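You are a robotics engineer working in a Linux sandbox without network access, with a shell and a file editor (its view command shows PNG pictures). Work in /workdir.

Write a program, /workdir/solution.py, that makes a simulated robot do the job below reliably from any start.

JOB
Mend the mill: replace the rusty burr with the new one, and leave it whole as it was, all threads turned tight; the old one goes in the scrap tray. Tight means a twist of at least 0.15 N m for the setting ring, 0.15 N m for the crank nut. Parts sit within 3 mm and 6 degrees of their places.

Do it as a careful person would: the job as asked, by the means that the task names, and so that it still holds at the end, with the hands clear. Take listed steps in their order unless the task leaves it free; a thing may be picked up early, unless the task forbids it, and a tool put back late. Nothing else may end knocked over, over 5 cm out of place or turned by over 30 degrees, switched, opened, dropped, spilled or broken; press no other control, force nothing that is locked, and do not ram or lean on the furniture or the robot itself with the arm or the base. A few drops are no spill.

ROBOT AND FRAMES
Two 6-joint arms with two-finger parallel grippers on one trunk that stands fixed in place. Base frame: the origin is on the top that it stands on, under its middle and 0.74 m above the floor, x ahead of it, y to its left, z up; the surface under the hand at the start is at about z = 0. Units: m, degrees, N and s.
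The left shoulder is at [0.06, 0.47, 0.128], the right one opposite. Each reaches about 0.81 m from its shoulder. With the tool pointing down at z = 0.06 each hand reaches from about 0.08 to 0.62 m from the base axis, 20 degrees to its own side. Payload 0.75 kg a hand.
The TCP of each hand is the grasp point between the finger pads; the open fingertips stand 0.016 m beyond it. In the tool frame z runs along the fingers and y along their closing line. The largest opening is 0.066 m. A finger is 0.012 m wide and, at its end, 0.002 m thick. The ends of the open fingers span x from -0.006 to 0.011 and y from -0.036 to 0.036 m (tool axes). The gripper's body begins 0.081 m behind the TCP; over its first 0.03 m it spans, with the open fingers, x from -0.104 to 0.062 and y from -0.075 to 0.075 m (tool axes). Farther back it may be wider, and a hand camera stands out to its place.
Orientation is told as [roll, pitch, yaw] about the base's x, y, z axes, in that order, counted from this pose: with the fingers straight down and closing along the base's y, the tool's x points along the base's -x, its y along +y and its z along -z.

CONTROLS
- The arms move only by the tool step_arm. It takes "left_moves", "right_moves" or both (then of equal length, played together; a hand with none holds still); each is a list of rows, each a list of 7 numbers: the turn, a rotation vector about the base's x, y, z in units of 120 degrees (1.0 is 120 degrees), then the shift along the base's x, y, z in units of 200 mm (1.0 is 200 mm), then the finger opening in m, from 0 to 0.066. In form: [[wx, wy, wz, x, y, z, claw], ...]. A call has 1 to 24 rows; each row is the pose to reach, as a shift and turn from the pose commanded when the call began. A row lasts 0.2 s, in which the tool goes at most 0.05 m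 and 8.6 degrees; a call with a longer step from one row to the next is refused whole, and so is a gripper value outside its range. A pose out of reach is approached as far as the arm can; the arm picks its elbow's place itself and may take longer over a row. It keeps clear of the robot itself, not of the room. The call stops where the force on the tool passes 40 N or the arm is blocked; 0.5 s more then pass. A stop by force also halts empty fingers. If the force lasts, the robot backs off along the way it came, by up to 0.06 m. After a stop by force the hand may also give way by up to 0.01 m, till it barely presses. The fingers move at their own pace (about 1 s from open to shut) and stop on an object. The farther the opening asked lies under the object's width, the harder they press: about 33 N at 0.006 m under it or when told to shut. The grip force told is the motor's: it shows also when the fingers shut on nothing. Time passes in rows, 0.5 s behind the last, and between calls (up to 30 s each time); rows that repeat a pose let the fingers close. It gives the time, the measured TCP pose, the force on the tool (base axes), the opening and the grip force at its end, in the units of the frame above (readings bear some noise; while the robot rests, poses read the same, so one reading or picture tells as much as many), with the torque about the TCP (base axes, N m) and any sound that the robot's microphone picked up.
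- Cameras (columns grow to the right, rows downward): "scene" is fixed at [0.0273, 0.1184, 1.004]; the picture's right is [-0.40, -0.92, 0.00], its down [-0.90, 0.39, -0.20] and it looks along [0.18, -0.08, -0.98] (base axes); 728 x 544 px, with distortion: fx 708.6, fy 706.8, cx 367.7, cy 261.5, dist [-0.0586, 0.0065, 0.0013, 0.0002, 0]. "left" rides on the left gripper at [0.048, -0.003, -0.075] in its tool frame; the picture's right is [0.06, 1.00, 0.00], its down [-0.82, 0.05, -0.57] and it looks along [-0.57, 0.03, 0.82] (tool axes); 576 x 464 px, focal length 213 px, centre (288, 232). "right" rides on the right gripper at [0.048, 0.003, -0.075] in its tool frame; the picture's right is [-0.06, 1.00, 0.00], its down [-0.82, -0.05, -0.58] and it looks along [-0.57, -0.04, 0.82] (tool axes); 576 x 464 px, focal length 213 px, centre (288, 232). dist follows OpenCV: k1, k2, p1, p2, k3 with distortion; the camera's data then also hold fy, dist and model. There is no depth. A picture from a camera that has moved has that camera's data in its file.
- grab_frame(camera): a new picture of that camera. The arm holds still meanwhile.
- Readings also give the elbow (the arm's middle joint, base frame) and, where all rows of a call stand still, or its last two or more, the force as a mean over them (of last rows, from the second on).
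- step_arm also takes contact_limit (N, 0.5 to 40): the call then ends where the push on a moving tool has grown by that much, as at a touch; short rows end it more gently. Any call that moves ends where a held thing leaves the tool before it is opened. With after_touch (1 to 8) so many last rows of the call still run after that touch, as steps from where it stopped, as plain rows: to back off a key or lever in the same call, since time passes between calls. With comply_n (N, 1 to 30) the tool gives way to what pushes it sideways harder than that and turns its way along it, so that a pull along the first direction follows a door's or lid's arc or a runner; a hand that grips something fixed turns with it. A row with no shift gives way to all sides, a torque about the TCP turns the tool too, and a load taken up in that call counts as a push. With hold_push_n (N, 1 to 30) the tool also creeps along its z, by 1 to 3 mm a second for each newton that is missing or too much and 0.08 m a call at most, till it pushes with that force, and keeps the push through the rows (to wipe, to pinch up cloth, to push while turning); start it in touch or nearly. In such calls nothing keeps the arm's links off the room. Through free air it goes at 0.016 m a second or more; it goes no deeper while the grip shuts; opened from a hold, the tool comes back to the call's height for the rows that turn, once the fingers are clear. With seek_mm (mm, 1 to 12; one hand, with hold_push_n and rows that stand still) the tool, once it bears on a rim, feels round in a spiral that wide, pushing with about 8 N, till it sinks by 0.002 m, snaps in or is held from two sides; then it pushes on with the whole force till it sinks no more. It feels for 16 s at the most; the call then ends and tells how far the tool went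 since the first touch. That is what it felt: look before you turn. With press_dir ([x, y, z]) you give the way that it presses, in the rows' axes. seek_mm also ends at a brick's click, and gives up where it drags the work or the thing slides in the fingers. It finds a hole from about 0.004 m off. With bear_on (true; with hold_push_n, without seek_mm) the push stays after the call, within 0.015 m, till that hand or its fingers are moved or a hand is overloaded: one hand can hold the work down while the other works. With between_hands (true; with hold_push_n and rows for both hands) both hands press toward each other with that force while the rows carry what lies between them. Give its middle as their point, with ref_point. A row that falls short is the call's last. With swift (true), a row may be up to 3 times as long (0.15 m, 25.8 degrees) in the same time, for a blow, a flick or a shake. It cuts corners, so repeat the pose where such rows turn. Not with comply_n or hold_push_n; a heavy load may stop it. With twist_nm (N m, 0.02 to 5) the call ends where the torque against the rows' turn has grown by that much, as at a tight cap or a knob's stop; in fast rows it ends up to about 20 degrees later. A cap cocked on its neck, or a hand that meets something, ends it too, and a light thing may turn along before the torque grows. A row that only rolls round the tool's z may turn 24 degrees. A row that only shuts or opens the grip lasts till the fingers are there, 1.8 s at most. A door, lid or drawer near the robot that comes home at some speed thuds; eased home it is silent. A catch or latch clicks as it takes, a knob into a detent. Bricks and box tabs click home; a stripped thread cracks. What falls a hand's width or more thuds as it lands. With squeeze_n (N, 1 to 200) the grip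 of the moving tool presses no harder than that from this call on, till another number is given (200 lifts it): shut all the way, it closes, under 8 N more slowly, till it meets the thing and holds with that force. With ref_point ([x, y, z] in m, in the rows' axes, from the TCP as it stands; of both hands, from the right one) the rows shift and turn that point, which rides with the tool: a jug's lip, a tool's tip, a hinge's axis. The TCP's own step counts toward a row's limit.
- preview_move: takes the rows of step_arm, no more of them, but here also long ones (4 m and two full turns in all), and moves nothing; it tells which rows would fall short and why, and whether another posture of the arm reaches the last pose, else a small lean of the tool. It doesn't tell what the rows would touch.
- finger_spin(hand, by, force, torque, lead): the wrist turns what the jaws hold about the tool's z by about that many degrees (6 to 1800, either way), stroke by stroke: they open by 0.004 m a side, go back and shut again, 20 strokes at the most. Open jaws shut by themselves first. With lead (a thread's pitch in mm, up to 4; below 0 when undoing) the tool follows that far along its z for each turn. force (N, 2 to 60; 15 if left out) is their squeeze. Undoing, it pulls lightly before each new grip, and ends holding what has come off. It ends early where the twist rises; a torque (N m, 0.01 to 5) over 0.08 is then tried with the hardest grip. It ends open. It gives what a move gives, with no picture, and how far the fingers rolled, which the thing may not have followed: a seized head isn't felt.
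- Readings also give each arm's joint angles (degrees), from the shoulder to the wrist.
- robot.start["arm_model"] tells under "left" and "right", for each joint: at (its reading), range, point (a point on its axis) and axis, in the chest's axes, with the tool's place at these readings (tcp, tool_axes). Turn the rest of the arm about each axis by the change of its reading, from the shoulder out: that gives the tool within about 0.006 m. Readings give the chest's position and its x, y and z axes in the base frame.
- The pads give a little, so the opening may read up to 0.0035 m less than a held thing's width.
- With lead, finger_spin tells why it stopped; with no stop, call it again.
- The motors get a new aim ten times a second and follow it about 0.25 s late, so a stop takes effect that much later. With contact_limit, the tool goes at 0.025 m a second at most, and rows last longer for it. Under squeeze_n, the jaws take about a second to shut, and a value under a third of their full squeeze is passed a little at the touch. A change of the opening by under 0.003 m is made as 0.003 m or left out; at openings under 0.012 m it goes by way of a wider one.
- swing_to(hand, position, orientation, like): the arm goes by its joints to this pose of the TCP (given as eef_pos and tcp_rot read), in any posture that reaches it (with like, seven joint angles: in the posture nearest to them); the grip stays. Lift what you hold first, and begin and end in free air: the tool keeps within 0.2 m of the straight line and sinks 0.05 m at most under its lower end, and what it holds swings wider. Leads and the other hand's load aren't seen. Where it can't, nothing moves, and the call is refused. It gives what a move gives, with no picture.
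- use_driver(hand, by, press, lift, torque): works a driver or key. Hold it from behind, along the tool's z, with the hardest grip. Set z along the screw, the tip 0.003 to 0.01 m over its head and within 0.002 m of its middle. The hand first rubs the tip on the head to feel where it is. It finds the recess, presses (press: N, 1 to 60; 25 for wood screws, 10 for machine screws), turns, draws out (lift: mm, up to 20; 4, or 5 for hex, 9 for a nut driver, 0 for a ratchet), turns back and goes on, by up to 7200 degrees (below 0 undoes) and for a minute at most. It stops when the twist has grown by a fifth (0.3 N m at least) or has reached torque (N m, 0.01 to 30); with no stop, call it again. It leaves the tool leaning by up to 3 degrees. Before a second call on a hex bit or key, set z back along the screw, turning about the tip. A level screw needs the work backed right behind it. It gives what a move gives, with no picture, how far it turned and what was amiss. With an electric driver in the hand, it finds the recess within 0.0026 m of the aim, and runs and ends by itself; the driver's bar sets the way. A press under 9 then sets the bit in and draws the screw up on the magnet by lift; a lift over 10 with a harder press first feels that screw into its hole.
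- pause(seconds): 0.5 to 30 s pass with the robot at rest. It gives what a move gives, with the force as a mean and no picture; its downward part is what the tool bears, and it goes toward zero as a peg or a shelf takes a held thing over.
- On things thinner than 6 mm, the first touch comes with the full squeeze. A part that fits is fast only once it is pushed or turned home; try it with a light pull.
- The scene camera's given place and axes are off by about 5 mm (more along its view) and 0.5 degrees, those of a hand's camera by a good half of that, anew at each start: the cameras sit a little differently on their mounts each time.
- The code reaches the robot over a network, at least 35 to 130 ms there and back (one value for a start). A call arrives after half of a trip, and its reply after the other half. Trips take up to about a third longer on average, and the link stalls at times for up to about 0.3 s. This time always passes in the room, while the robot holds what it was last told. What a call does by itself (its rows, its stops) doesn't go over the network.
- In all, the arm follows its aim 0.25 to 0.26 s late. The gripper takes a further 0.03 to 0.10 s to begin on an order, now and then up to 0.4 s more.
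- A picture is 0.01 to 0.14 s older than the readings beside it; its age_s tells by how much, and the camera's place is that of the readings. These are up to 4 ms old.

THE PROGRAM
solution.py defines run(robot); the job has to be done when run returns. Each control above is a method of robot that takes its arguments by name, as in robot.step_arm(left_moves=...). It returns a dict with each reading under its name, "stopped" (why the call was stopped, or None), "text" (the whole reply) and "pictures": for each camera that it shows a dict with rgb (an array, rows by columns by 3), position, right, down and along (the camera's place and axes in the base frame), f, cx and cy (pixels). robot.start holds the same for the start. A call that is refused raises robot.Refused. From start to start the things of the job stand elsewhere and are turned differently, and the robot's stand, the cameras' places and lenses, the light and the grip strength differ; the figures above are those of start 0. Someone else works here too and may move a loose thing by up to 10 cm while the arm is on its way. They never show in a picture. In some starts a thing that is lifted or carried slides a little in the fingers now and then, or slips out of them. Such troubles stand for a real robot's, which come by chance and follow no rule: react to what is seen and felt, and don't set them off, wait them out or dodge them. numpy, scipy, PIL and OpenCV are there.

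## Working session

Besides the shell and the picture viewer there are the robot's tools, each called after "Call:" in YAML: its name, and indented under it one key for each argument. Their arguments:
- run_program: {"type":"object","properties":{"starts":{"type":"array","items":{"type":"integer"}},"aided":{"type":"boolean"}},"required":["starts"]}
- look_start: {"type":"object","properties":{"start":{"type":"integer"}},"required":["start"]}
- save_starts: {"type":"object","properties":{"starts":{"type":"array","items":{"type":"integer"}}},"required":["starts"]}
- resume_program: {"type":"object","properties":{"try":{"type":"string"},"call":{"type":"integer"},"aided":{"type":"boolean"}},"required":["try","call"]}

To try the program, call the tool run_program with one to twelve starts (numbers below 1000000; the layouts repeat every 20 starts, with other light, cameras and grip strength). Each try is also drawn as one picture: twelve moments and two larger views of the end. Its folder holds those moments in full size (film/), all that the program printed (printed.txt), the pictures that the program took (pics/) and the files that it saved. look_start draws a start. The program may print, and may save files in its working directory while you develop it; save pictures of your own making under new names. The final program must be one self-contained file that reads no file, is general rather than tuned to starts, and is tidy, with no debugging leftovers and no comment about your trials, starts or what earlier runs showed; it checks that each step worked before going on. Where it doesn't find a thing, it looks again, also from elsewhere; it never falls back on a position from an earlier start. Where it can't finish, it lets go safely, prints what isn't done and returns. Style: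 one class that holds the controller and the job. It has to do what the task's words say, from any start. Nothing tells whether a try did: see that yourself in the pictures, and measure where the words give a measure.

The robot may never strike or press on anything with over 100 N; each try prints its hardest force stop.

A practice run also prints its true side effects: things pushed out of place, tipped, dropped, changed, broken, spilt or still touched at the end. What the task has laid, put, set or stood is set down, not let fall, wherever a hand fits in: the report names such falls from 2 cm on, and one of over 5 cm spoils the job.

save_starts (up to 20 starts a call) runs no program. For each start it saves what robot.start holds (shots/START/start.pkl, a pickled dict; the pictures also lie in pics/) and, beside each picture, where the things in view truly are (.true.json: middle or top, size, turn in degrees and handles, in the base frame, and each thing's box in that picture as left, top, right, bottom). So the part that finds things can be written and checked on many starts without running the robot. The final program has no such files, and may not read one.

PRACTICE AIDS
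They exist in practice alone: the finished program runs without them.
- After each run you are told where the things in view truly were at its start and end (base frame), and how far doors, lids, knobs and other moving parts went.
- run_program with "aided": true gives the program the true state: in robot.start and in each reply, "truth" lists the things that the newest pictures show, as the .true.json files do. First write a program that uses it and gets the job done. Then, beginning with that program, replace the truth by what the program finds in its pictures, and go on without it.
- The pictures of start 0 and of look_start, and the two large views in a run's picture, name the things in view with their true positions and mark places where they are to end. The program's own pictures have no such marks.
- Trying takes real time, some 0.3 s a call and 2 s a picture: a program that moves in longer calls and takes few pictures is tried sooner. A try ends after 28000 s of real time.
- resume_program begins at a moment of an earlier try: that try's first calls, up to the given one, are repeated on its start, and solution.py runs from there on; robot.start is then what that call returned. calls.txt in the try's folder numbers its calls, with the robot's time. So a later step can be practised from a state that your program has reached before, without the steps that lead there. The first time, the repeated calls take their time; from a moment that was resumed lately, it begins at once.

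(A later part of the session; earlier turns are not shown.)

View /workdir/v/scenes1.png

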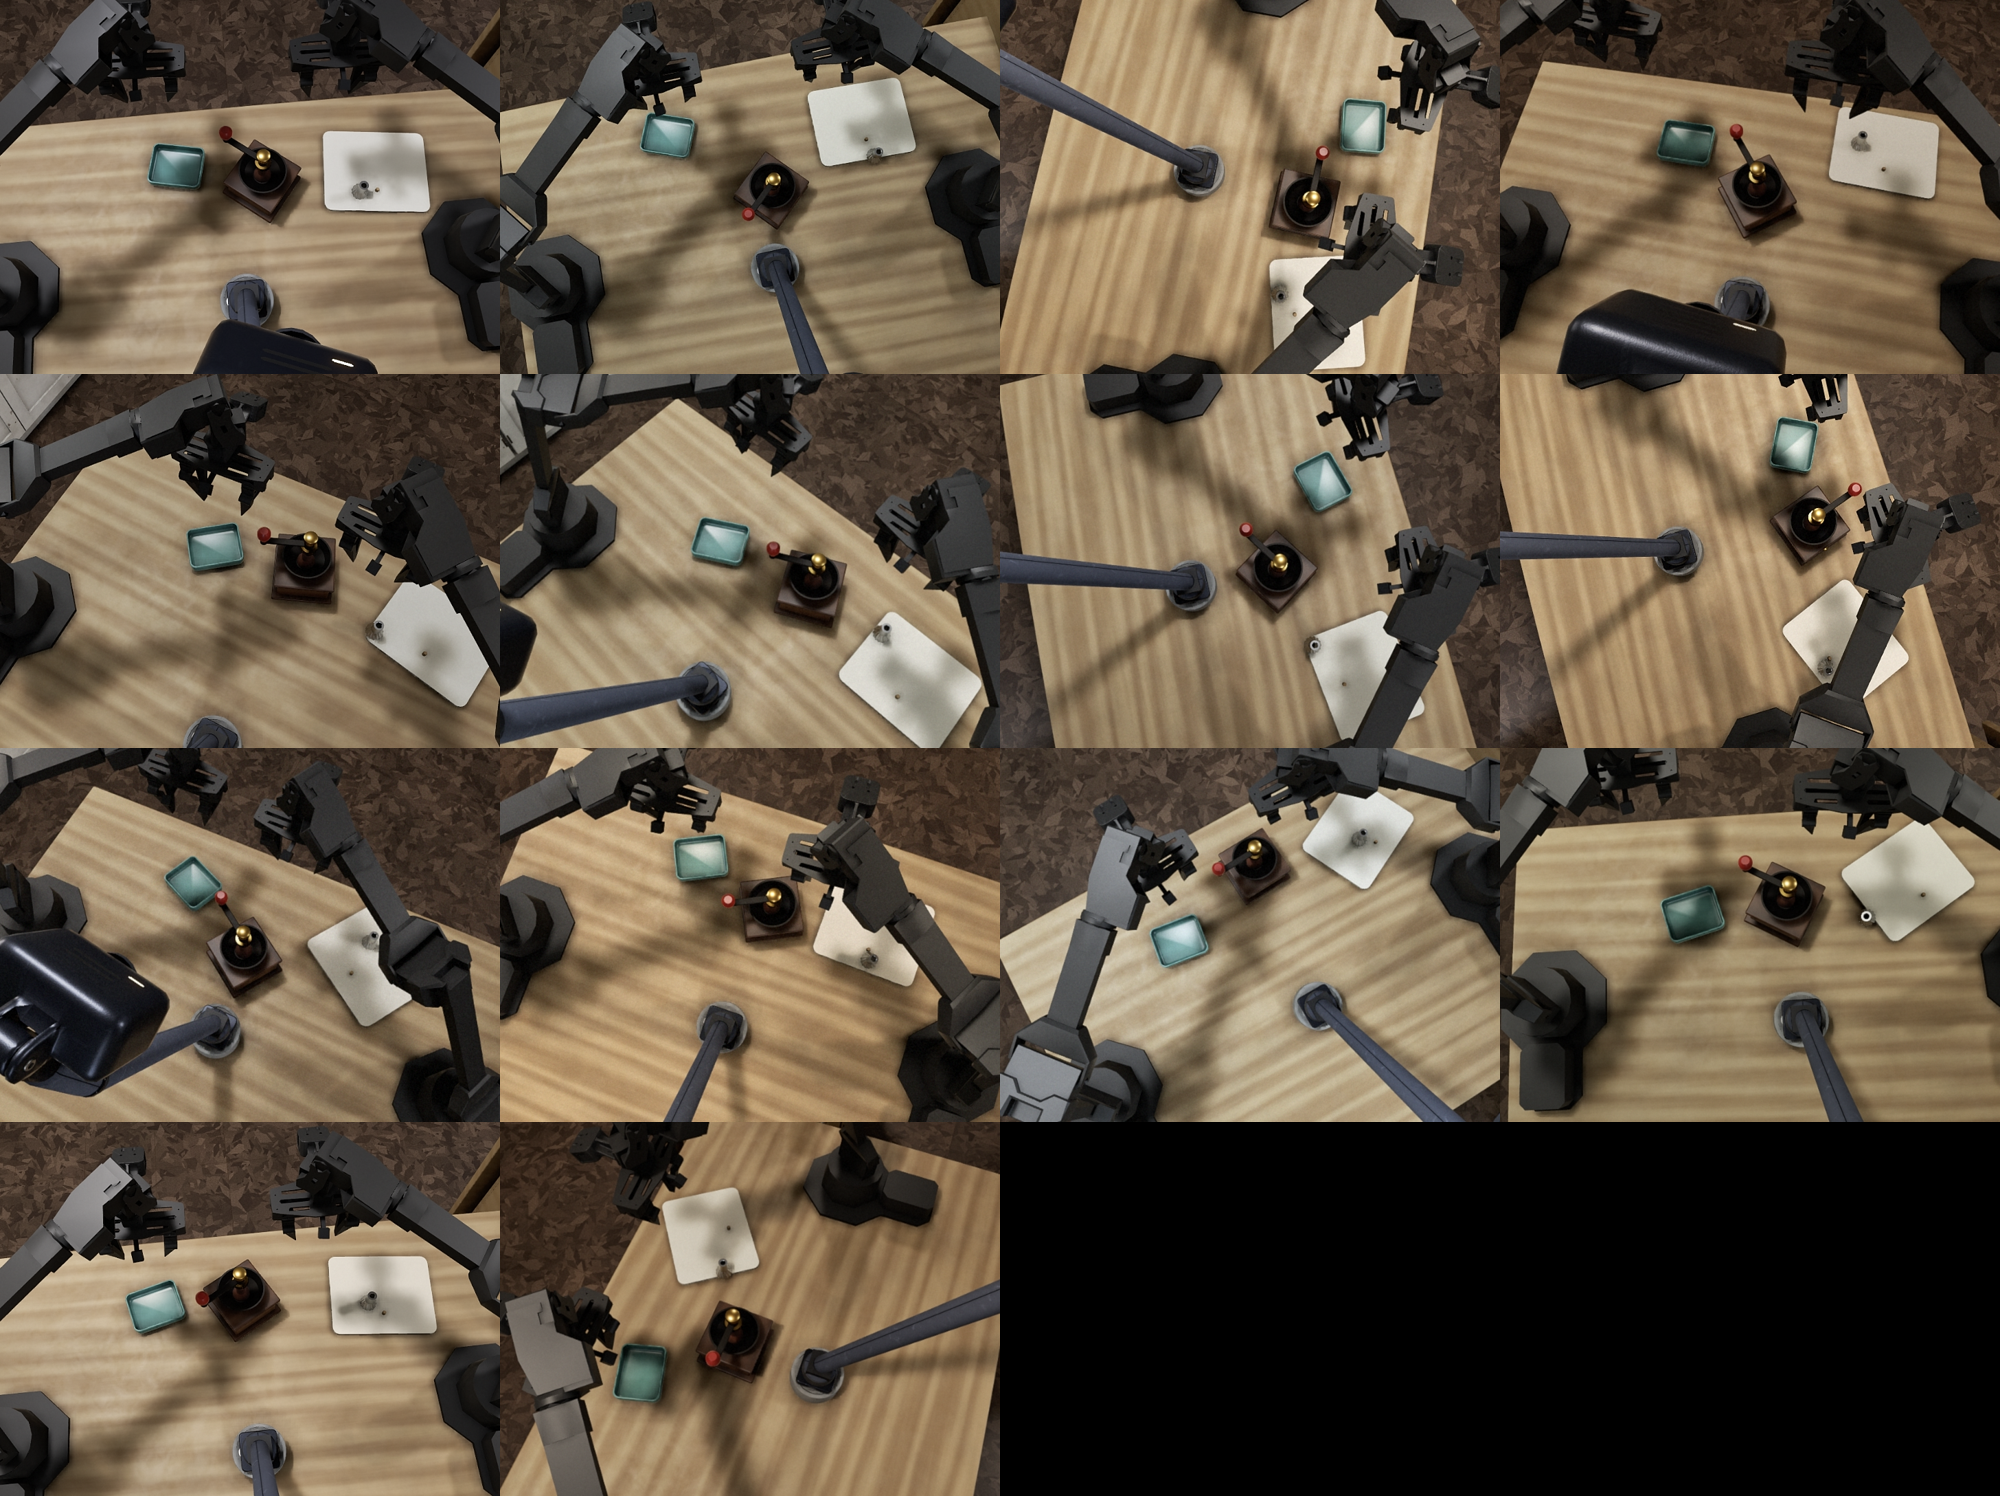

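View /workdir/v/mills.png

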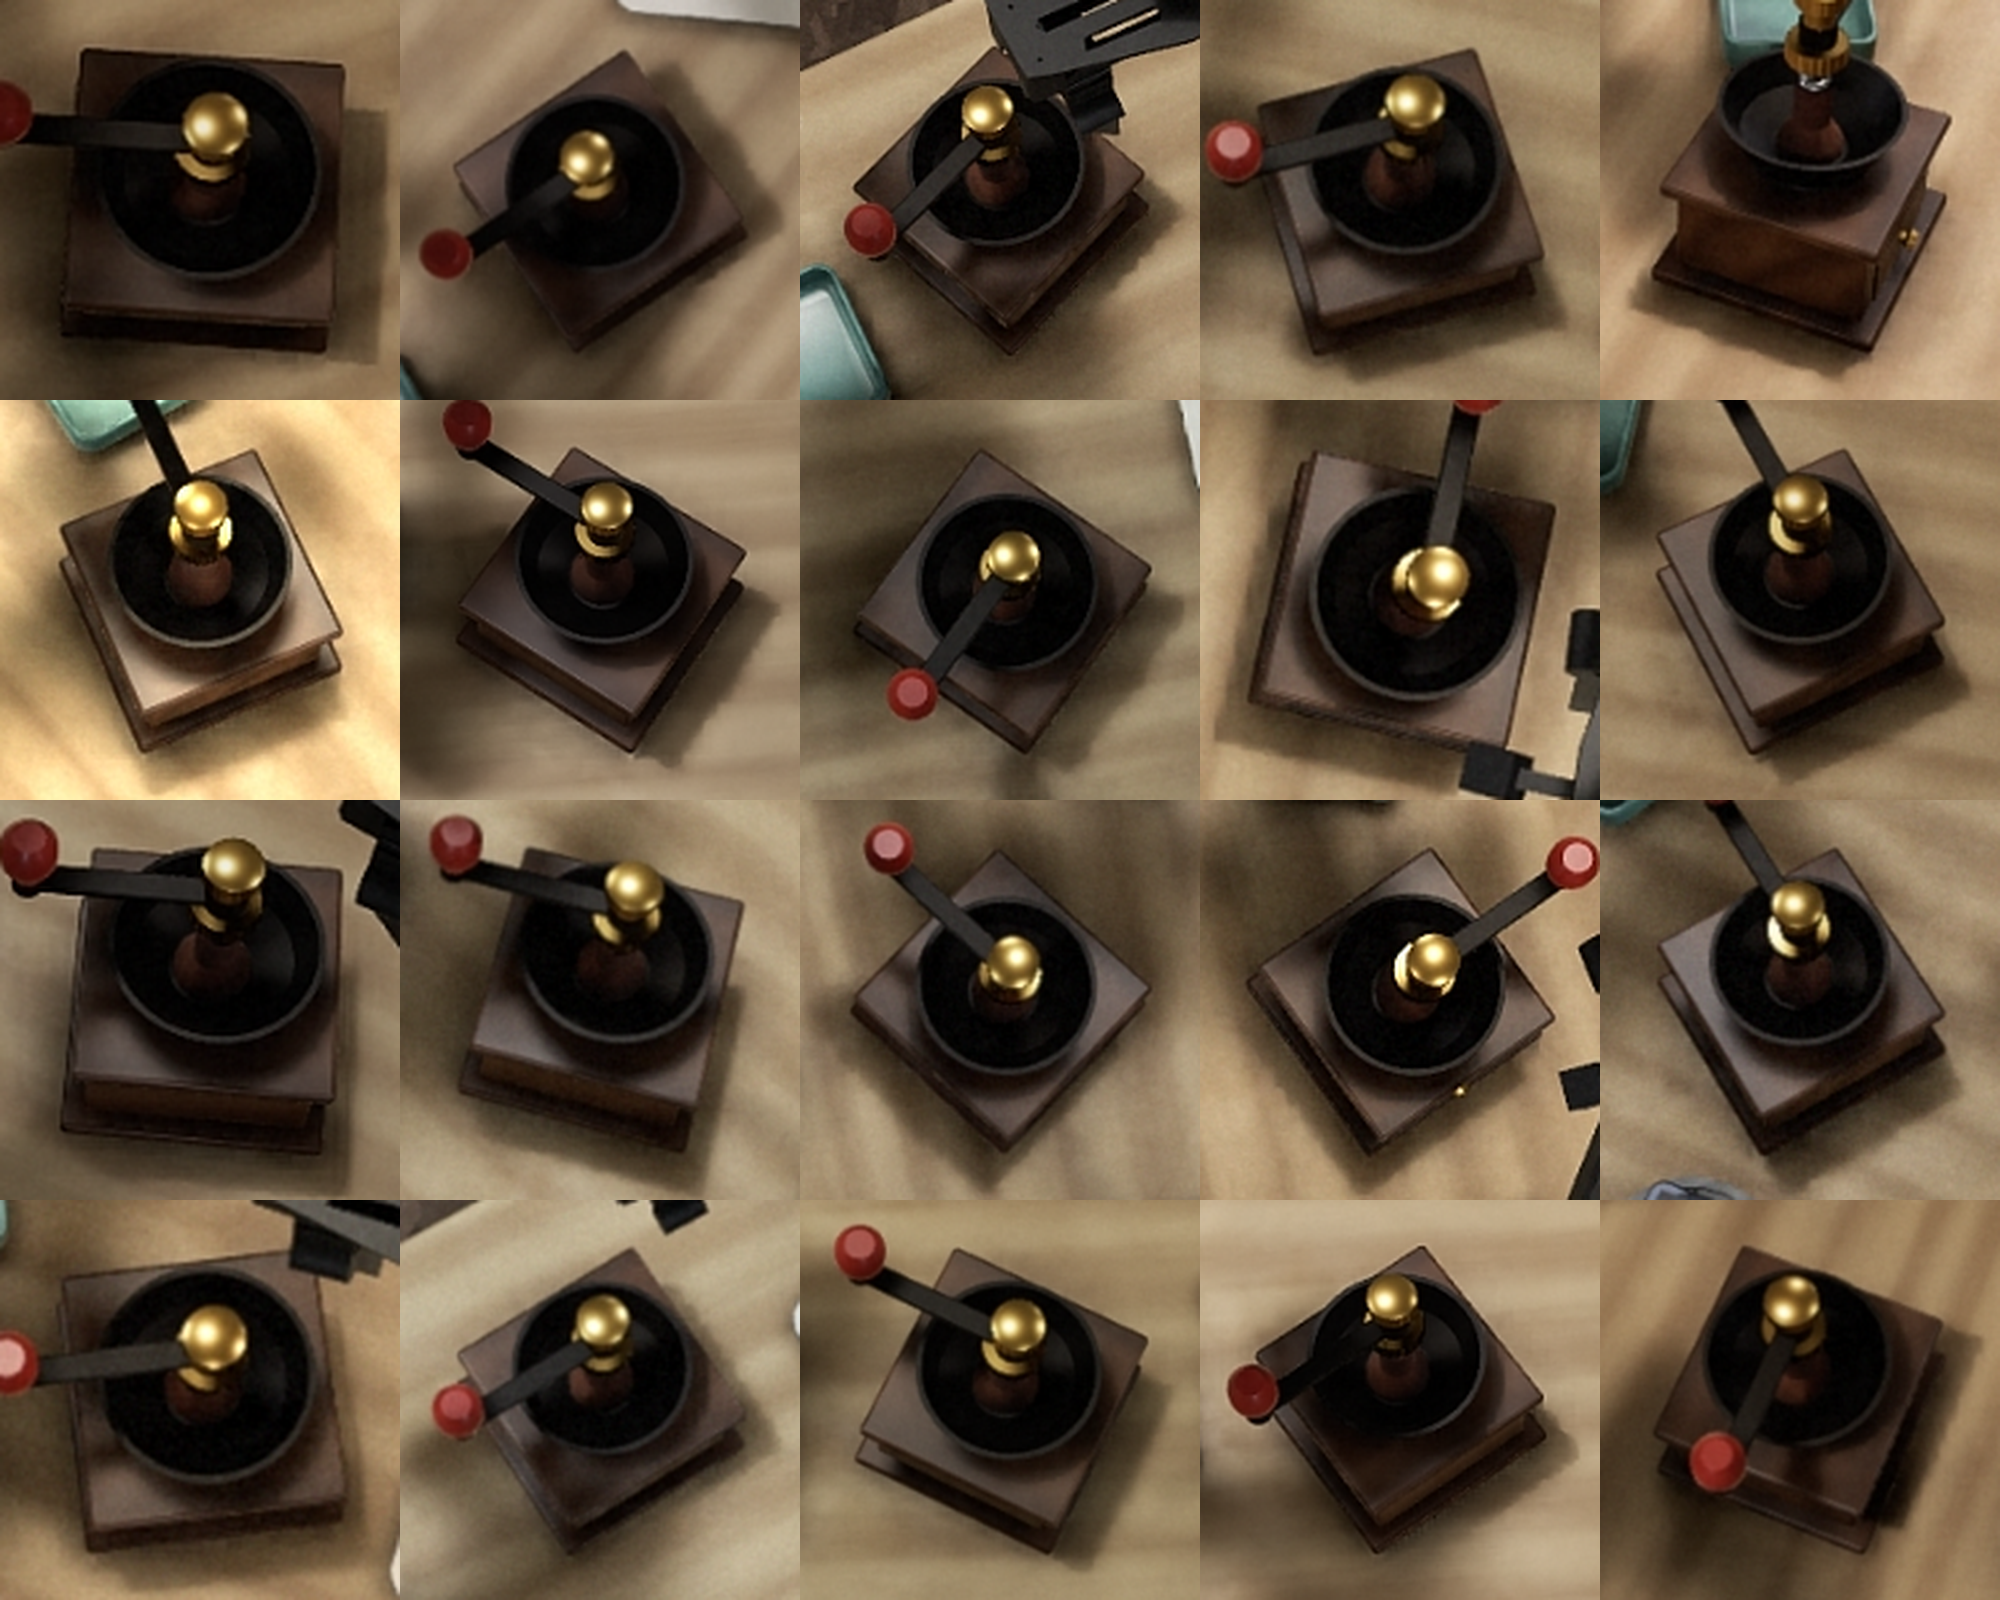

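```bash
cd /workdir; mkdir -p dev; cat > dev/base.py <<'EOF'
import numpy as np, time, pickle
from scipy.spatial.transform import Rotation as Rot
R0=np.diag([-1.,1.,-1.])
def rpy(r,p,y): return Rot.from_euler('xyz',[r,p,y],degrees=True).as_matrix()@R0
def to_rpy(R): return Rot.from_matrix(R@R0).as_euler('xyz',degrees=True)
class B:
    def __init__(s,robot):
        s.r=robot; s.last=robot.start; s.log=[]
        s.cmd={h:s.meas(h) for h in('left','right')}
        s.w={h:robot.start[h+'_width'] for h in('left','right')}
    def meas(s,h): return np.array(s.last[h+'_eef_pos']),rpy(*s.last[h+'_tcp_rot'])
    def show(s,h,tag=''):
        l=s.last
        print(tag,'t',l['t'],'pos',l[h+'_eef_pos'],'rot',l[h+'_tcp_rot'],'cmd',np.round(s.cmd[h][0],4),np.round(to_rpy(s.cmd[h][1]),1),'F',l[h+'_contact_force'],'T',l[h+'_torque'],'w',l[h+'_width'],l[h+'_grip_force'],'stop',l['stopped'])
    def call(s,name,**k):
        r=getattr(s.r,name)(**k)
        if 't' in r and 'left_eef_pos' in r: s.last=r
        return r
    def go(s,h,p=None,R=None,w=None,step=0.03,astep=7,hold=0,**k):
        p0,Ra=s.cmd[h]
        p=p0 if p is None else np.array(p,float); R=Ra if R is None else R
        if w is not None: s.w[h]=w
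        rv=Rot.from_matrix(R@Ra.T).as_rotvec(degrees=True); d=p-p0
        n=max(1,int(np.ceil(max(np.linalg.norm(d)/step,np.linalg.norm(rv)/astep))))
        done=0
        while done<n:
            m=min(24-hold,n-done)
            rows=[[*(rv*(i+1)/n/120),*(d*(i+1)/n/0.2),s.w[h]] for i in range(m)]
            done+=m
            if done==n: rows+= [rows[-1]]*hold
            r=s.call('step_arm',**{h+'_moves':[[float(x) for x in q] for q in rows]},**k)
            s.cmd[h]=(p0+d*done/n,Rot.from_rotvec(rv*done/n,degrees=True).as_matrix()@Ra)
            if r['stopped']: break
        return r
    def truth(s,name,r=None):
        r=r or s.last
        t=r['truth']
        t=t['things'] if isinstance(t,dict) else t
        return [x for x in t if x['name']==name and 'centre' in x][0]
EOF
cat > dev/e1.py <<'EOF'
def run(robot):
    b=B(robot)
    print(robot.start['truth'])
    m=np.array(b.truth('spice mill box')['centre']); m[2]=0
    b.go('left',[0.25,0.33,0.28])
    print(b.last['text']); print({k:(v if k not in('pictures','text') else list(v)[:4]) for k,v in b.last.items()})
    az=np.degrees(np.arctan2(m[1]+0.47,m[0]-0.06))
    b.go('right',m+[0,0,0.26],rpy(0,0,az)); b.show('right')
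    b.call('grab_frame',camera='right')
    r=b.call('grab_frame',camera='scene'); print(r.keys(), r['text'])
    b.go('right',m+[0,0,0.21],rpy(0,0,az)); b.show('right')
    b.call('grab_frame',camera='right')
    u=np.array([np.cos(np.radians(az)),np.sin(np.radians(az)),0])
    b.go('right',m+[0,0,0.23]-0.07*u,rpy(0,-30,az)); b.show('right')
    b.call('grab_frame',camera='right')
    b.go('right',m+[0,0,0.17]-0.04*u,rpy(0,-45,az)); b.show('right')
    b.call('grab_frame',camera='right')
    b.go('right',m+[0,0,0.15]-0.01*u,rpy(0,-45,az)); b.show('right')
    b.call('grab_frame',camera='right')
    b.go('right',m+[0,0,0.23]-0.07*u,rpy(0,-30,az)); b.show('right')
    n=np.array(robot.start['truth'][1]['centre'] if isinstance(robot.start['truth'],list) else robot.start['truth']['things'][1]['centre']);n[2]=0
    b.go('right',n+[0,0,0.23],rpy(0,0,az))
    b.go('right',n+[0,0,0.08],rpy(0,0,az)); b.show('right')
    b.call('grab_frame',camera='right')
    b.go('right',n+[0,0,0.08]+0.045*u,rpy(0,0,az)); b.show('right')
    b.call('grab_frame',camera='right')
    b.go('right',n+[0,0,0.23],rpy(0,0,az))
EOF
cat dev/base.py dev/e1.py > solution.py
```

```text
(no output)
```

Call:
run_program:
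  starts: [0]
  aided: true

```text
start 0: the program ran to its end; ended at 19 s after 19 calls; force stops 0; side effects: none; picture: runs/002_start0/film.png
truly, at the start (base frame, m): spice mill box middle [0.21, 0.0, 0.08], turned 63.0 degrees; new burr middle [0.321, -0.212, 0.029], turned 34.0 degrees; mill crank middle [0.23, 0.037, 0.157], turned 63.0 degrees; setting ring middle [0.21, 0.0, 0.132], turned 63.0 degrees; crank nut middle [0.21, 0.0, 0.161], turned 63.0 degrees; rusty burr middle [0.21, 0.0, 0.091], turned 63.0 degrees; scrap tray top [0.291, 0.189, 0.004], turned 97.0 degrees; scrap tray middle [0.291, 0.189, 0.012], turned 97.0 degrees; mill parts board middle [0.308, -0.257, 0.009], turned 90.0 degrees
truly, at the end (base frame, m): spice mill box middle [0.21, 0.0, 0.08], turned 63.0 degrees; new burr middle [0.321, -0.212, 0.029], turned 34.0 degrees; mill crank middle [0.23, 0.037, 0.157], turned 63.0 degrees; setting ring middle [0.21, 0.0, 0.132], turned 63.0 degrees; crank nut middle [0.21, 0.0, 0.161], turned 63.0 degrees; rusty burr middle [0.21, 0.0, 0.091], turned 63.0 degrees; scrap tray top [0.291, 0.189, 0.004], turned 97.0 degrees; mill parts board middle [0.308, -0.257, 0.009], turned 90.0 degrees; scrap tray middle [0.291, 0.189, 0.012], turned 97.0 degrees
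}, {'name': 'new burr', 'centre': [0.321, -0.212, 0.029], 'size': [0.035, 0.035, 0.042], 'yaw': 34.0, 'tilt': 0, 'foot_top_z': [0.008, 0.05]}, {'name': 'mill crank', 'centre': [0.23, 0.037, 0.157], 'size': [0.104, 0.024, 0.04], 'yaw': 63.0, 'tilt': 0, 'foot_top_z': [0.137, 0.177]}, {'name': 'setting ring', 'centre': [0.21, 0.0, 0.132], 'size': [0.03, 0.03, 0.01], 'yaw': 63.0, 'tilt': 0, 'foot_top_z': [0.127, 0.137]}, {'name': 'crank nut', 'centre': [0.21, 0.0, 0.161], 'size': [0.024, 0.024, 0.023], 'yaw': 63.0, 'tilt': 0, 'foot_top_z': [0.149, 0.172]}, {'name': 'rusty burr', 'centre': [0.21, 0.0, 0.091], 'size': [0.035, 0.035, 0.042], 'yaw': 63.0, 'tilt': 0, 'foot_top_z': [0.07, 0.112]}, {'name': 'scrap tray', 'top': [0.291, 0.189, 0.004], 'size': [0.104, 0.084], 'yaw': 97.0}, {'name': 'scrap tray', 'centre': [0.291, 0.189, 0.012], 'size': [0.11, 0.09, 0.024], 'yaw': 97.0, 'tilt': 0, 'foot_top_z': [0.0, 0.024]}, {'name': 'mill parts board', 'centre': [0.308, -0.257, 0.009], 'size': [0.22, 0.18, 0.017], 'yaw': 90.0, 'tilt': 0, 'foot_top_z': [0.0, 0.017]}], 'pictures': []}
 t 4.8 pos [0.2087, -0.0004, 0.2624] rot [0.9, 0.2, 72.0] cmd [0.21 0.   0.26] [ 0.   0.  72.3] F [-2.2, -7.5, -4.7] T [0.14, -0.02, -0.01] w 0.066 0.1 stop None
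dict_keys(['stopped', 'text', 'taken', 'truth', 'pictures']) taken
 t 6.0 pos [0.2096, 0.0008, 0.2025] rot [0.9, 1.6, 72.2] cmd [0.21 0.   0.21] [ 0.   0.  72.3] F [3.3, 9.7, 2.7] T [-0.1, 0.07, -0.03] w 0.066 0.1 stop None
 t 7.7 pos [0.1888, -0.0653, 0.2289] rot [0.8, -28.6, 72.4] cmd [ 0.1887 -0.0667  0.23  ] [  0.  -30.   72.3] F [2.1, 4.3, 2.1] T [-0.1, -0.04, 0.0] w 0.066 0.1 stop None
 t 9.0 pos [0.1983, -0.0394, 0.1763] rot [0.7, -44.8, 72.3] cmd [ 0.1978 -0.0381  0.17  ] [  0.  -45.   72.3] F [0.1, 0.0, 2.3] T [-0.09, -0.01, 0.03] w 0.066 0.1 stop None
 t 10.2 pos [0.2061, -0.014, 0.1505] rot [0.8, -44.1, 72.2] cmd [ 0.207  -0.0095  0.15  ] [ -0.  -45.   72.3] F [-0.9, -3.3, 0.7] T [-0.15, 0.0, 0.02] w 0.066 0.0 stop None
 t 11.7 pos [0.1901, -0.0672, 0.2229] rot [1.0, -28.5, 72.0] cmd [ 0.1887 -0.0667  0.23  ] [  0.  -30.   72.3] F [0.4, 2.3, -2.6] T [0.1, 0.02, -0.01] w 0.066 0.1 stop None
 t 15.5 pos [0.3202, -0.2142, 0.0868] rot [1.1, -0.1, 72.1] cmd [ 0.321 -0.212  0.08 ] [ 0.   0.  72.3] F [0.8, 1.0, 2.0] T [-0.07, 0.08, -0.01] w 0.066 0.1 stop None
 t 16.6 pos [0.3309, -0.1736, 0.0827] rot [1.3, 0.2, 72.4] cmd [ 0.3347 -0.1691  0.08  ] [ 0.   0.  72.3] F [-2.5, -3.9, -1.6] T [0.09, -0.1, 0.0] w 0.066 0.1 stop None
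```

```bash
cd /workdir; ls -R runs/002_start0; cat runs/002_start0/calls.txt | cut -c1-200 | head -30; head -c 3000 runs/002_start0/printed.txt | tail -c 1800; cat > dev/mont.py <<'EOF'
import sys
from PIL import Image, ImageDraw
# usage: mont.py out cols scale [crop l,t,r,b] files...
out,cols,sc=sys.argv[1],int(sys.argv[2]),float(sys.argv[3]); fs=sys.argv[4:]
crop=None
if ',' in fs[0]: crop=tuple(int(x) for x in fs[0].split(',')); fs=fs[1:]
ims=[]
for f in fs:
    im=Image.open(f).convert('RGB')
    if crop: im=im.crop(crop)
    im=im.resize((int(im.width*sc),int(im.height*sc)),Image.LANCZOS)
    ImageDraw.Draw(im).text((3,3),'/'.join(f.split('/')[-3:]).replace('pics/','').replace('.png',''),fill=(0,255,0))
    ims.append(im)
w=max(i.width for i in ims);h=max(i.height for i in ims)
W=Image.new('RGB',(w*cols,h*((len(ims)+cols-1)//cols)))
for k,i in enumerate(ims): W.paste(i,((k%cols)*w,(k//cols)*h))
W.save(out)
EOF
python3 dev/mont.py v/a.png 3 1.15 $(ls runs/002_start0/pics/*right.png | tail -7)
```

```text
runs/002_start0:
calls.txt
film
film.png
pics
printed.txt
solution.py

runs/002_start0/film:
00_0s.png
01_0s.png
02_5s.png
03_5s.png
04_5s.png
05_10s.png
06_10s.png
07_15s.png
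08_15s.png
09_15s.png
10_19s.png
11_19s.png

runs/002_start0/pics:
000_left.json
000_left.png
000_right.json
000_right.png
000_scene.json
000_scene.png
003_right.json
003_right.png
004_scene.json
004_scene.png
006_right.json
006_right.png
008_right.json
008_right.png
010_right.json
010_right.png
013_right.json
013_right.png
018_right.json
018_right.png
020_right.json
020_right.png
1 2.0 s step_arm
2 4.8 s step_arm
3 4.9 s grab_frame
4 5.0 s grab_frame
5 6.0 s step_arm
6 6.1 s grab_frame
7 7.7 s step_arm
8 7.8 s grab_frame
9 9.0 s step_arm
10 9.1 s grab_frame
11 10.2 s step_arm
12 10.3 s grab_frame
13 11.7 s step_arm
14 13.7 s step_arm
15 15.5 s step_arm
16 15.6 s grab_frame
17 16.6 s step_arm
18 16.7 s grab_frame
19 18.5 s step_arm
7]}]
t: 2.0
left_eef_pos: [0.2515, 0.3271, 0.2826]
left_tcp_rot: [0.2, 0.3, -0.1]
left_contact_force: [2.8, -2.6, 2.9]
left_torque: [-0.13, -0.11, 0.02]
left_width: 0.066
left_grip_force: 0.1
left_joint angles: [36.7, -21.6, 0.0, 101.3, 0.0, 100.6, 36.5]
left_elbow: [0.0161, 0.503, 0.4291]
right_eef_pos: [0.2813, -0.0654, 0.2668]
right_tcp_rot: [-0.7, 0.4, 0.2]
right_contact_force: [-1.8, -2.2, -1.6]
right_torque: [0.07, -0.06, -0.03]
right_width: 0.066
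right_grip_force: 0.1
right_joint angles: [61.3, 24.3, 0.0, 48.2, 0.0, 108.3, 61.1]
right_elbow: [0.145, -0.314, 0.3771]
left joints allow a turn about the tool's z of: [210.0, -130.0]
chest position: [0.0, -0.0, 0.128]
chest axes: [[1.0, 0.0, 0.0], [0.0, 1.0, 0.0], [0.0, 0.0, 1.0]]
{'stopped': None, 'text': ['t', ':', ' ', '2'], 't': 2.0, 'left_eef_pos': [0.2515, 0.3271, 0.2826], 'left_tcp_rot': [0.2, 0.3, -0.1], 'left_contact_force': [2.8, -2.6, 2.9], 'left_torque': [-0.13, -0.11, 0.02], 'left_width': 0.066, 'left_grip_force': 0.1, 'left_joint angles': [36.7, -21.6, 0.0, 101.3, 0.0, 100.6, 36.5], 'left_elbow': [0.0161, 0.503, 0.4291], 'right_eef_pos': [0.2813, -0.0654, 0.2668], 'right_tcp_rot': [-0.7, 0.4, 0.2], 'right_contact_force': [-1.8, -2.2, -1.6], 'right_torque': [0.07, -0.06, -0.03], 'right_width': 0.066, 'right_grip_force': 0.1, 'right_joint angles': [61.3, 24.3, 0.0, 48.2, 0.0, 108.3, 61.1], 'right_elbow': [0.145, -0.314, 0.3771], "left joints allow a turn about the tool's z of": [210.0, -130.0], 'chest position': [0.0, -0.0, 0.128], 'chest axes': [[1.0, 0.0, 0.0], [0.0, 1.0, 0.0], [0.0, 0.0, 1.0]], 'truth': [{'name': 'spice mill box', 'centre': [0.21, 0.0, 0.08], 'size': [0.12, 0.12, 0.16], 'yaw': 63.0, 'tilt': 0, 'foot_top_z': [0.0, 0.16]}, {'name': 'new burr', 'centre': [0.321, -0.212, 0.029], 'size': [0.0
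```

View /workdir/v/a.png

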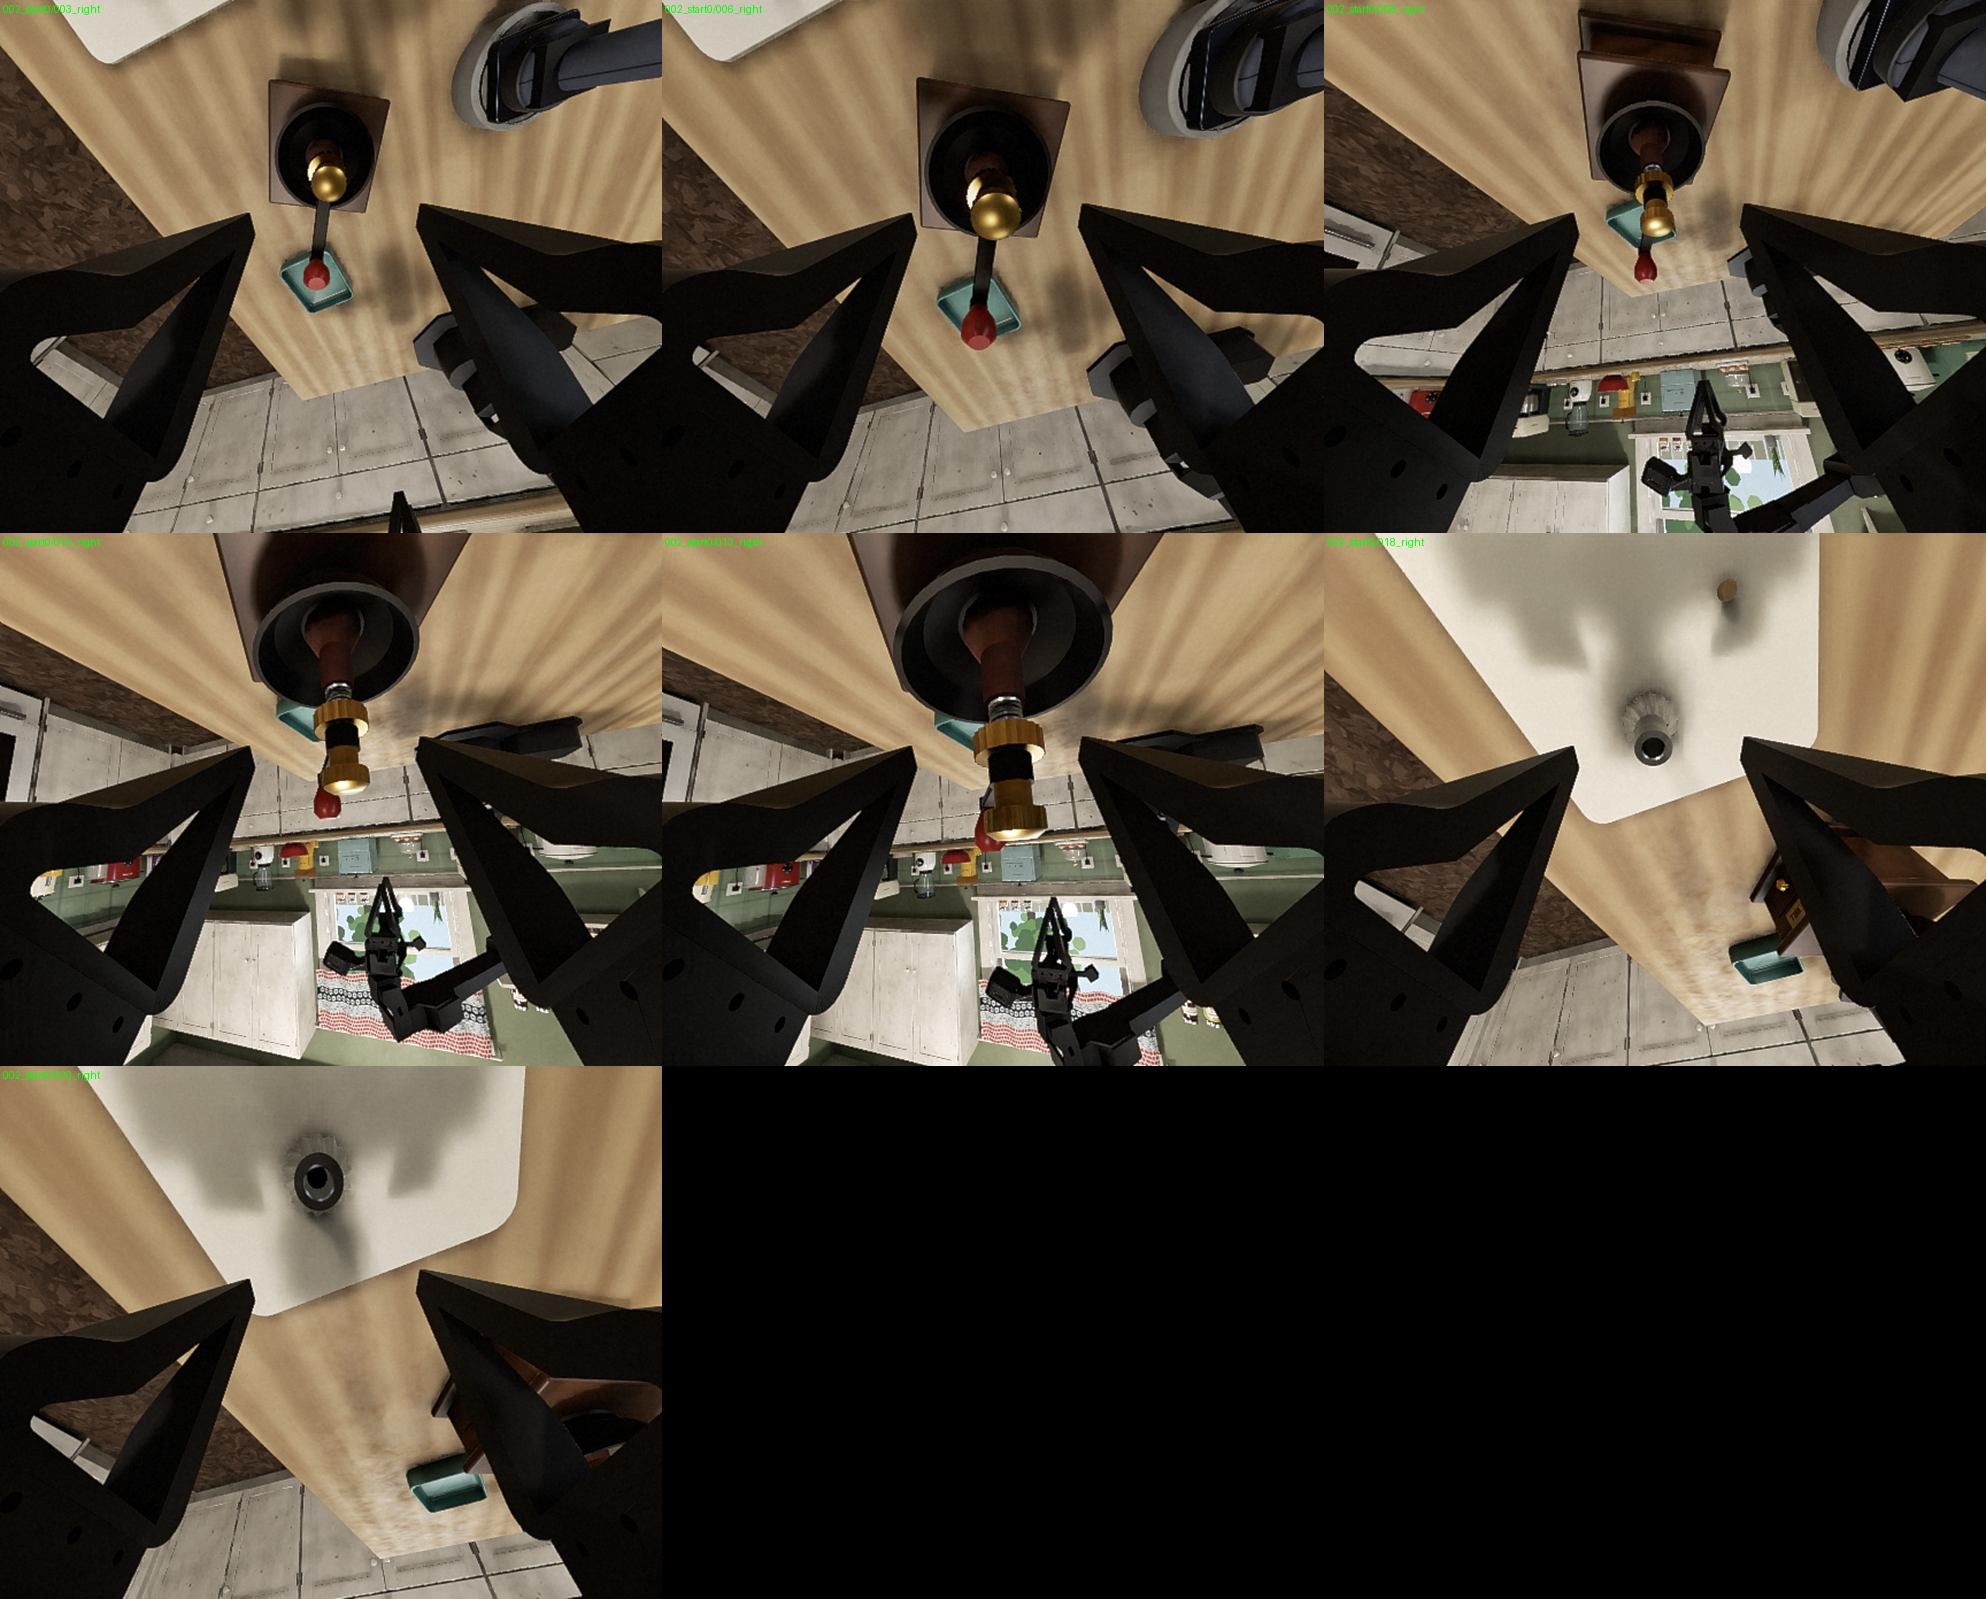

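```bash
cd /workdir; python3 -c "
from PIL import Image
W=Image.new('RGB',(1800,1120))
W.paste(Image.open('runs/002_start0/pics/013_right.png').crop((190,0,410,280)).rotate(180).resize((880,1120),Image.BICUBIC),(0,0))
W.paste(Image.open('runs/002_start0/pics/020_right.png').crop((230,50,320,140)).resize((540,540),Image.BICUBIC),(900,0))
W.paste(Image.open('runs/002_start0/pics/018_right.png').crop((240,125,330,215)).resize((540,540),Image.BICUBIC),(900,560))
W.paste(Image.open('runs/002_start0/pics/018_right.png').crop((370,260,460,400)).rotate(180).resize((360,560),Image.BICUBIC),(1440,560))
W.save('v/a.png')"; cat runs/002_start0/pics/013_right.json
```

```text
{"position": [0.1777, -0.0954, 0.1721], "right": [-0.9403, 0.3363, 0.0516], "down": [0.1111, 0.1601, 0.9808], "along": [0.3216, 0.928, -0.188], "f": 212.8, "cx": 288.0, "cy": 232.0, "age_s": 0.018}
```

View /workdir/v/a.png

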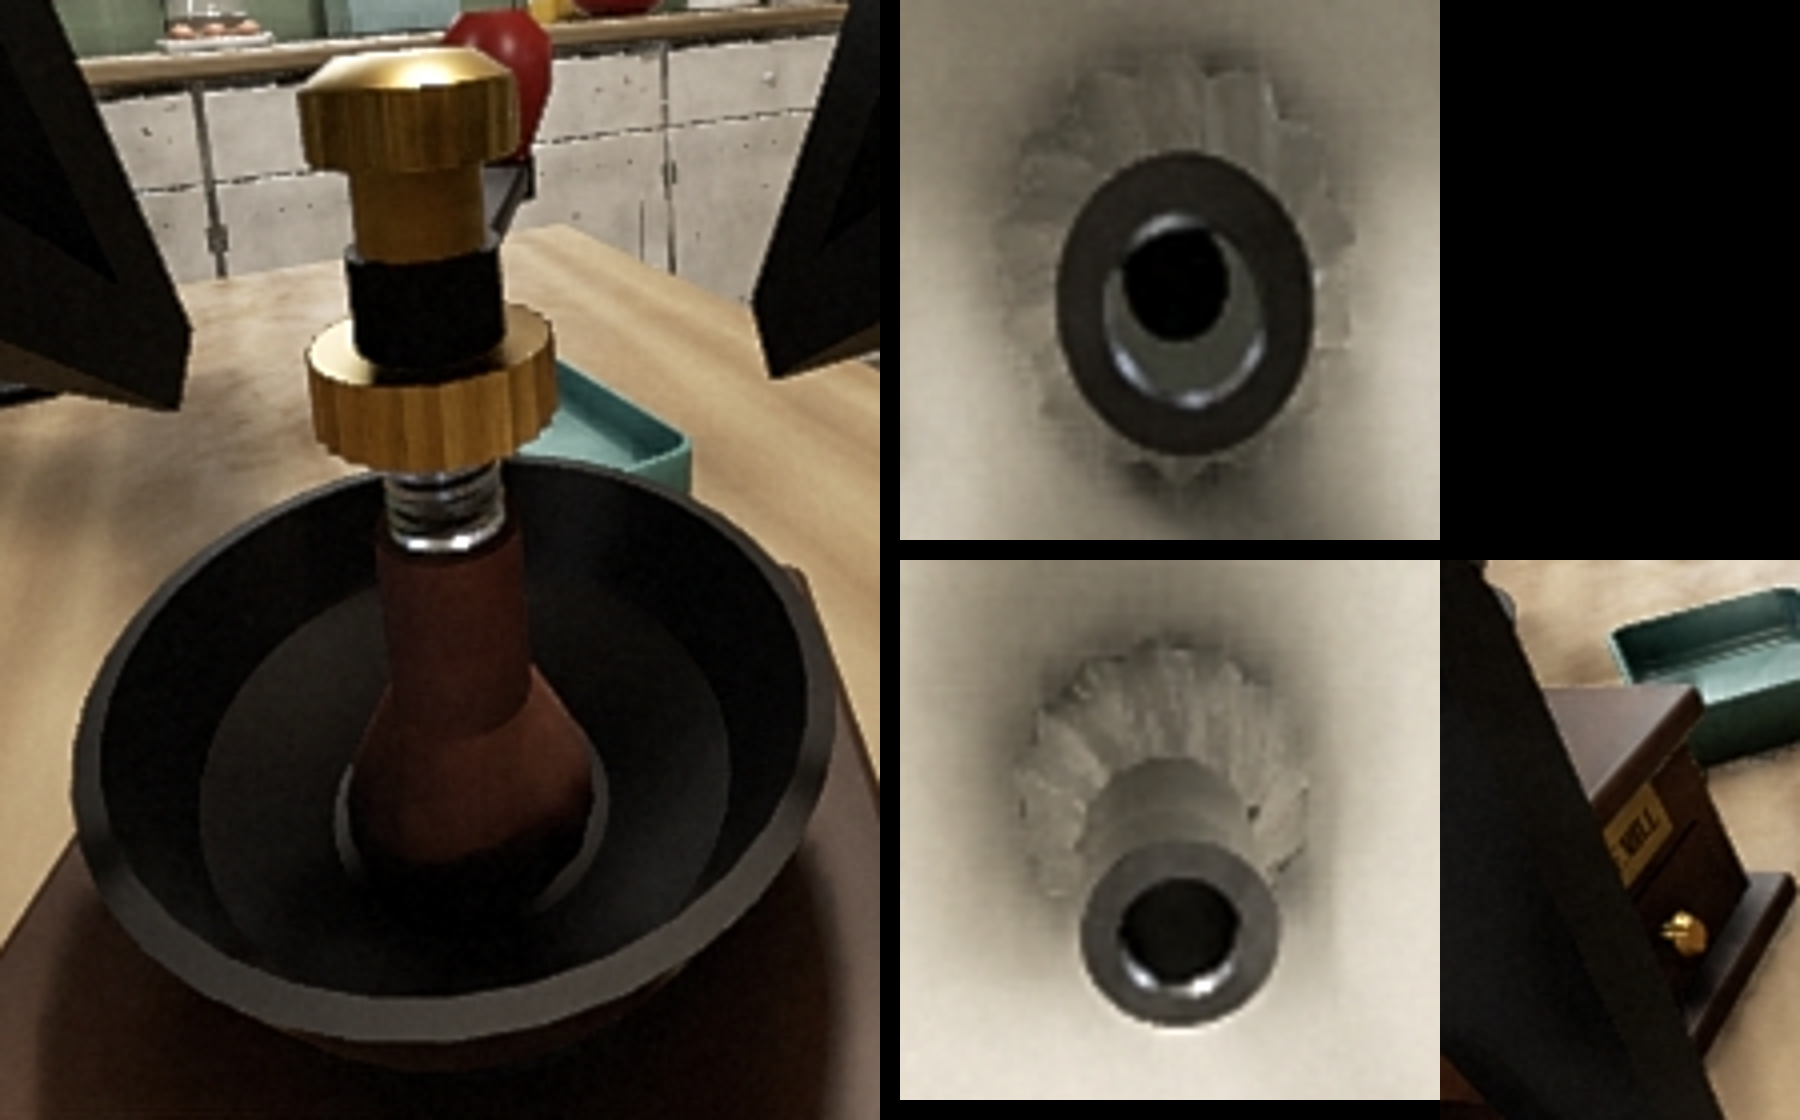

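```bash
cd /workdir; cat >> dev/base.py <<'EOF'
    def snap(s,cam,tag=''):
        r=s.r.grab_frame(camera=cam); p=dict(r['pictures'][cam])
        s.log.append(dict(cam=cam,tag=tag,pic=p,read={k:v for k,v in s.last.items() if k not in('pictures','truth','text')},truth=r.get('truth'),cmd=dict(s.cmd)))
        return p
    def save(s):
        pickle.dump(s.log,open('log.pkl','wb'))
EOF
cat > dev/e2.py <<'EOF'
def run(robot):
    b=B(robot)
    m=np.array(b.truth('spice mill box')['centre']); m[2]=0
    rng=np.random.default_rng(1)
    for h,o,sy in(('right','left',-1),('left','right',1)):
        b.go(o,[0.25,-sy*0.33,0.28],rpy(0,0,0))
        az=np.degrees(np.arctan2(m[1]-sy*0.47,m[0]-0.06))
        u=np.array([np.cos(np.radians(az)),np.sin(np.radians(az)),0]);v=np.cross([0,0,1],u)
        for (du,dv,z,r,p,y) in [(0,0,.26,0,0,0),(0,0,.215,0,0,0),(0,0,.215,0,0,45),(0,0,.215,0,0,90),(0,0,.215,0,0,0),(0,0,.215,0,0,-45),(0,0,.215,0,0,-90),(0,0,.215,0,0,0),
              (-.06,0,.22,0,0,0),(-.06,0,.22,0,-20,0),(-.08,0,.17,0,-30,0),(-.10,0,.12,0,-35,0),(-.08,0,.22,0,-30,0),(-.03,.05,.22,15,0,0),(-.03,-.05,.22,-15,0,0),(.04,0,.23,0,15,0),(0,0,.30,0,0,0),(0,0,.215,0,0,0)]:
            if h=='right': y*=1
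            b.go(h,m+[0,0,z]+du*u+dv*v,rpy(r,p,az+y),hold=1); b.snap(h)
        b.go(h,m+[0,0,.27])
    b.save()
EOF
cat dev/base.py dev/e2.py > solution.py
```

```text
(no output)
```

Call:
run_program:
  starts: [0,4]
  aided: true

```text
start 0: the program ran to its end; ended at 80 s after 76 calls; force stops 0; side effects: none; picture: runs/003_start0/film.png
truly, at the start (base frame, m): spice mill box middle [0.21, 0.0, 0.08], turned 63.0 degrees; new burr middle [0.321, -0.212, 0.029], turned 34.0 degrees; mill crank middle [0.23, 0.037, 0.157], turned 63.0 degrees; setting ring middle [0.21, 0.0, 0.132], turned 63.0 degrees; crank nut middle [0.21, 0.0, 0.161], turned 63.0 degrees; rusty burr middle [0.21, 0.0, 0.091], turned 63.0 degrees; scrap tray top [0.291, 0.189, 0.004], turned 97.0 degrees; scrap tray middle [0.291, 0.189, 0.012], turned 97.0 degrees; mill parts board middle [0.308, -0.257, 0.009], turned 90.0 degrees
truly, at the end (base frame, m): spice mill box middle [0.21, 0.0, 0.08], turned 63.0 degrees; new burr middle [0.321, -0.212, 0.029], turned 34.0 degrees; mill crank middle [0.23, 0.037, 0.157], turned 63.0 degrees; setting ring middle [0.21, 0.0, 0.132], turned 63.0 degrees; crank nut middle [0.21, 0.0, 0.161], turned 63.0 degrees; rusty burr middle [0.21, 0.0, 0.091], turned 63.0 degrees; mill parts board middle [0.308, -0.257, 0.009], turned 90.0 degrees; scrap tray middle [0.291, 0.189, 0.012], turned 97.0 degrees; water bottle middle [0.25, -0.76, 0.167], turned -90.0 degrees

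start 4: the program ran to its end; ended at 78 s after 76 calls; force stops 0; side effects: none; picture: runs/003_start4/film.png
truly, at the start (base frame, m): spice mill box middle [0.341, -0.011, 0.08], turned 88.0 degrees; new burr middle [0.334, -0.295, 0.029], turned 15.0 degrees; mill spring middle [0.341, -0.011, 0.12], turned 88.0 degrees; mill crank middle [0.343, 0.031, 0.157], turned 88.0 degrees; setting ring middle [0.341, -0.011, 0.132], turned 88.0 degrees; crank nut middle [0.341, -0.011, 0.161], turned 88.0 degrees; rusty burr middle [0.341, -0.011, 0.091], turned 88.0 degrees; scrap tray top [0.272, 0.171, 0.004], turned 114.0 degrees; scrap tray middle [0.272, 0.171, 0.012], turned 114.0 degrees; mill parts board middle [0.294, -0.296, 0.009], turned 55.0 degrees
truly, at the end (base frame, m): spice mill box middle [0.341, -0.011, 0.08], turned 88.0 degrees; new burr middle [0.334, -0.295, 0.029], turned 15.0 degrees; mill spring middle [0.341, -0.011, 0.12], turned 88.0 degrees; mill crank middle [0.343, 0.031, 0.157], turned 88.0 degrees; setting ring middle [0.341, -0.011, 0.132], turned 88.0 degrees; crank nut middle [0.341, -0.011, 0.161], turned 88.0 degrees; rusty burr middle [0.341, -0.011, 0.091], turned 88.0 degrees; scrap tray top [0.272, 0.171, 0.004], turned 114.0 degrees; scrap tray middle [0.272, 0.171, 0.012], turned 114.0 degrees; mill parts board middle [0.294, -0.296, 0.009], turned 55.0 degrees; lid middle [0.25, -0.76, 0.27], turned -90.0 degrees; water bottle middle [0.25, -0.76, 0.167], turned -90.0 degrees
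```

```bash
cd /workdir; ls runs/003_start0; python3 dev/mont.py v/a.png 6 0.55 $(ls runs/003_start4/pics/*right.png | tail -18)
```

```text
calls.txt
film
film.png
log.pkl
pics
printed.txt
solution.py
```

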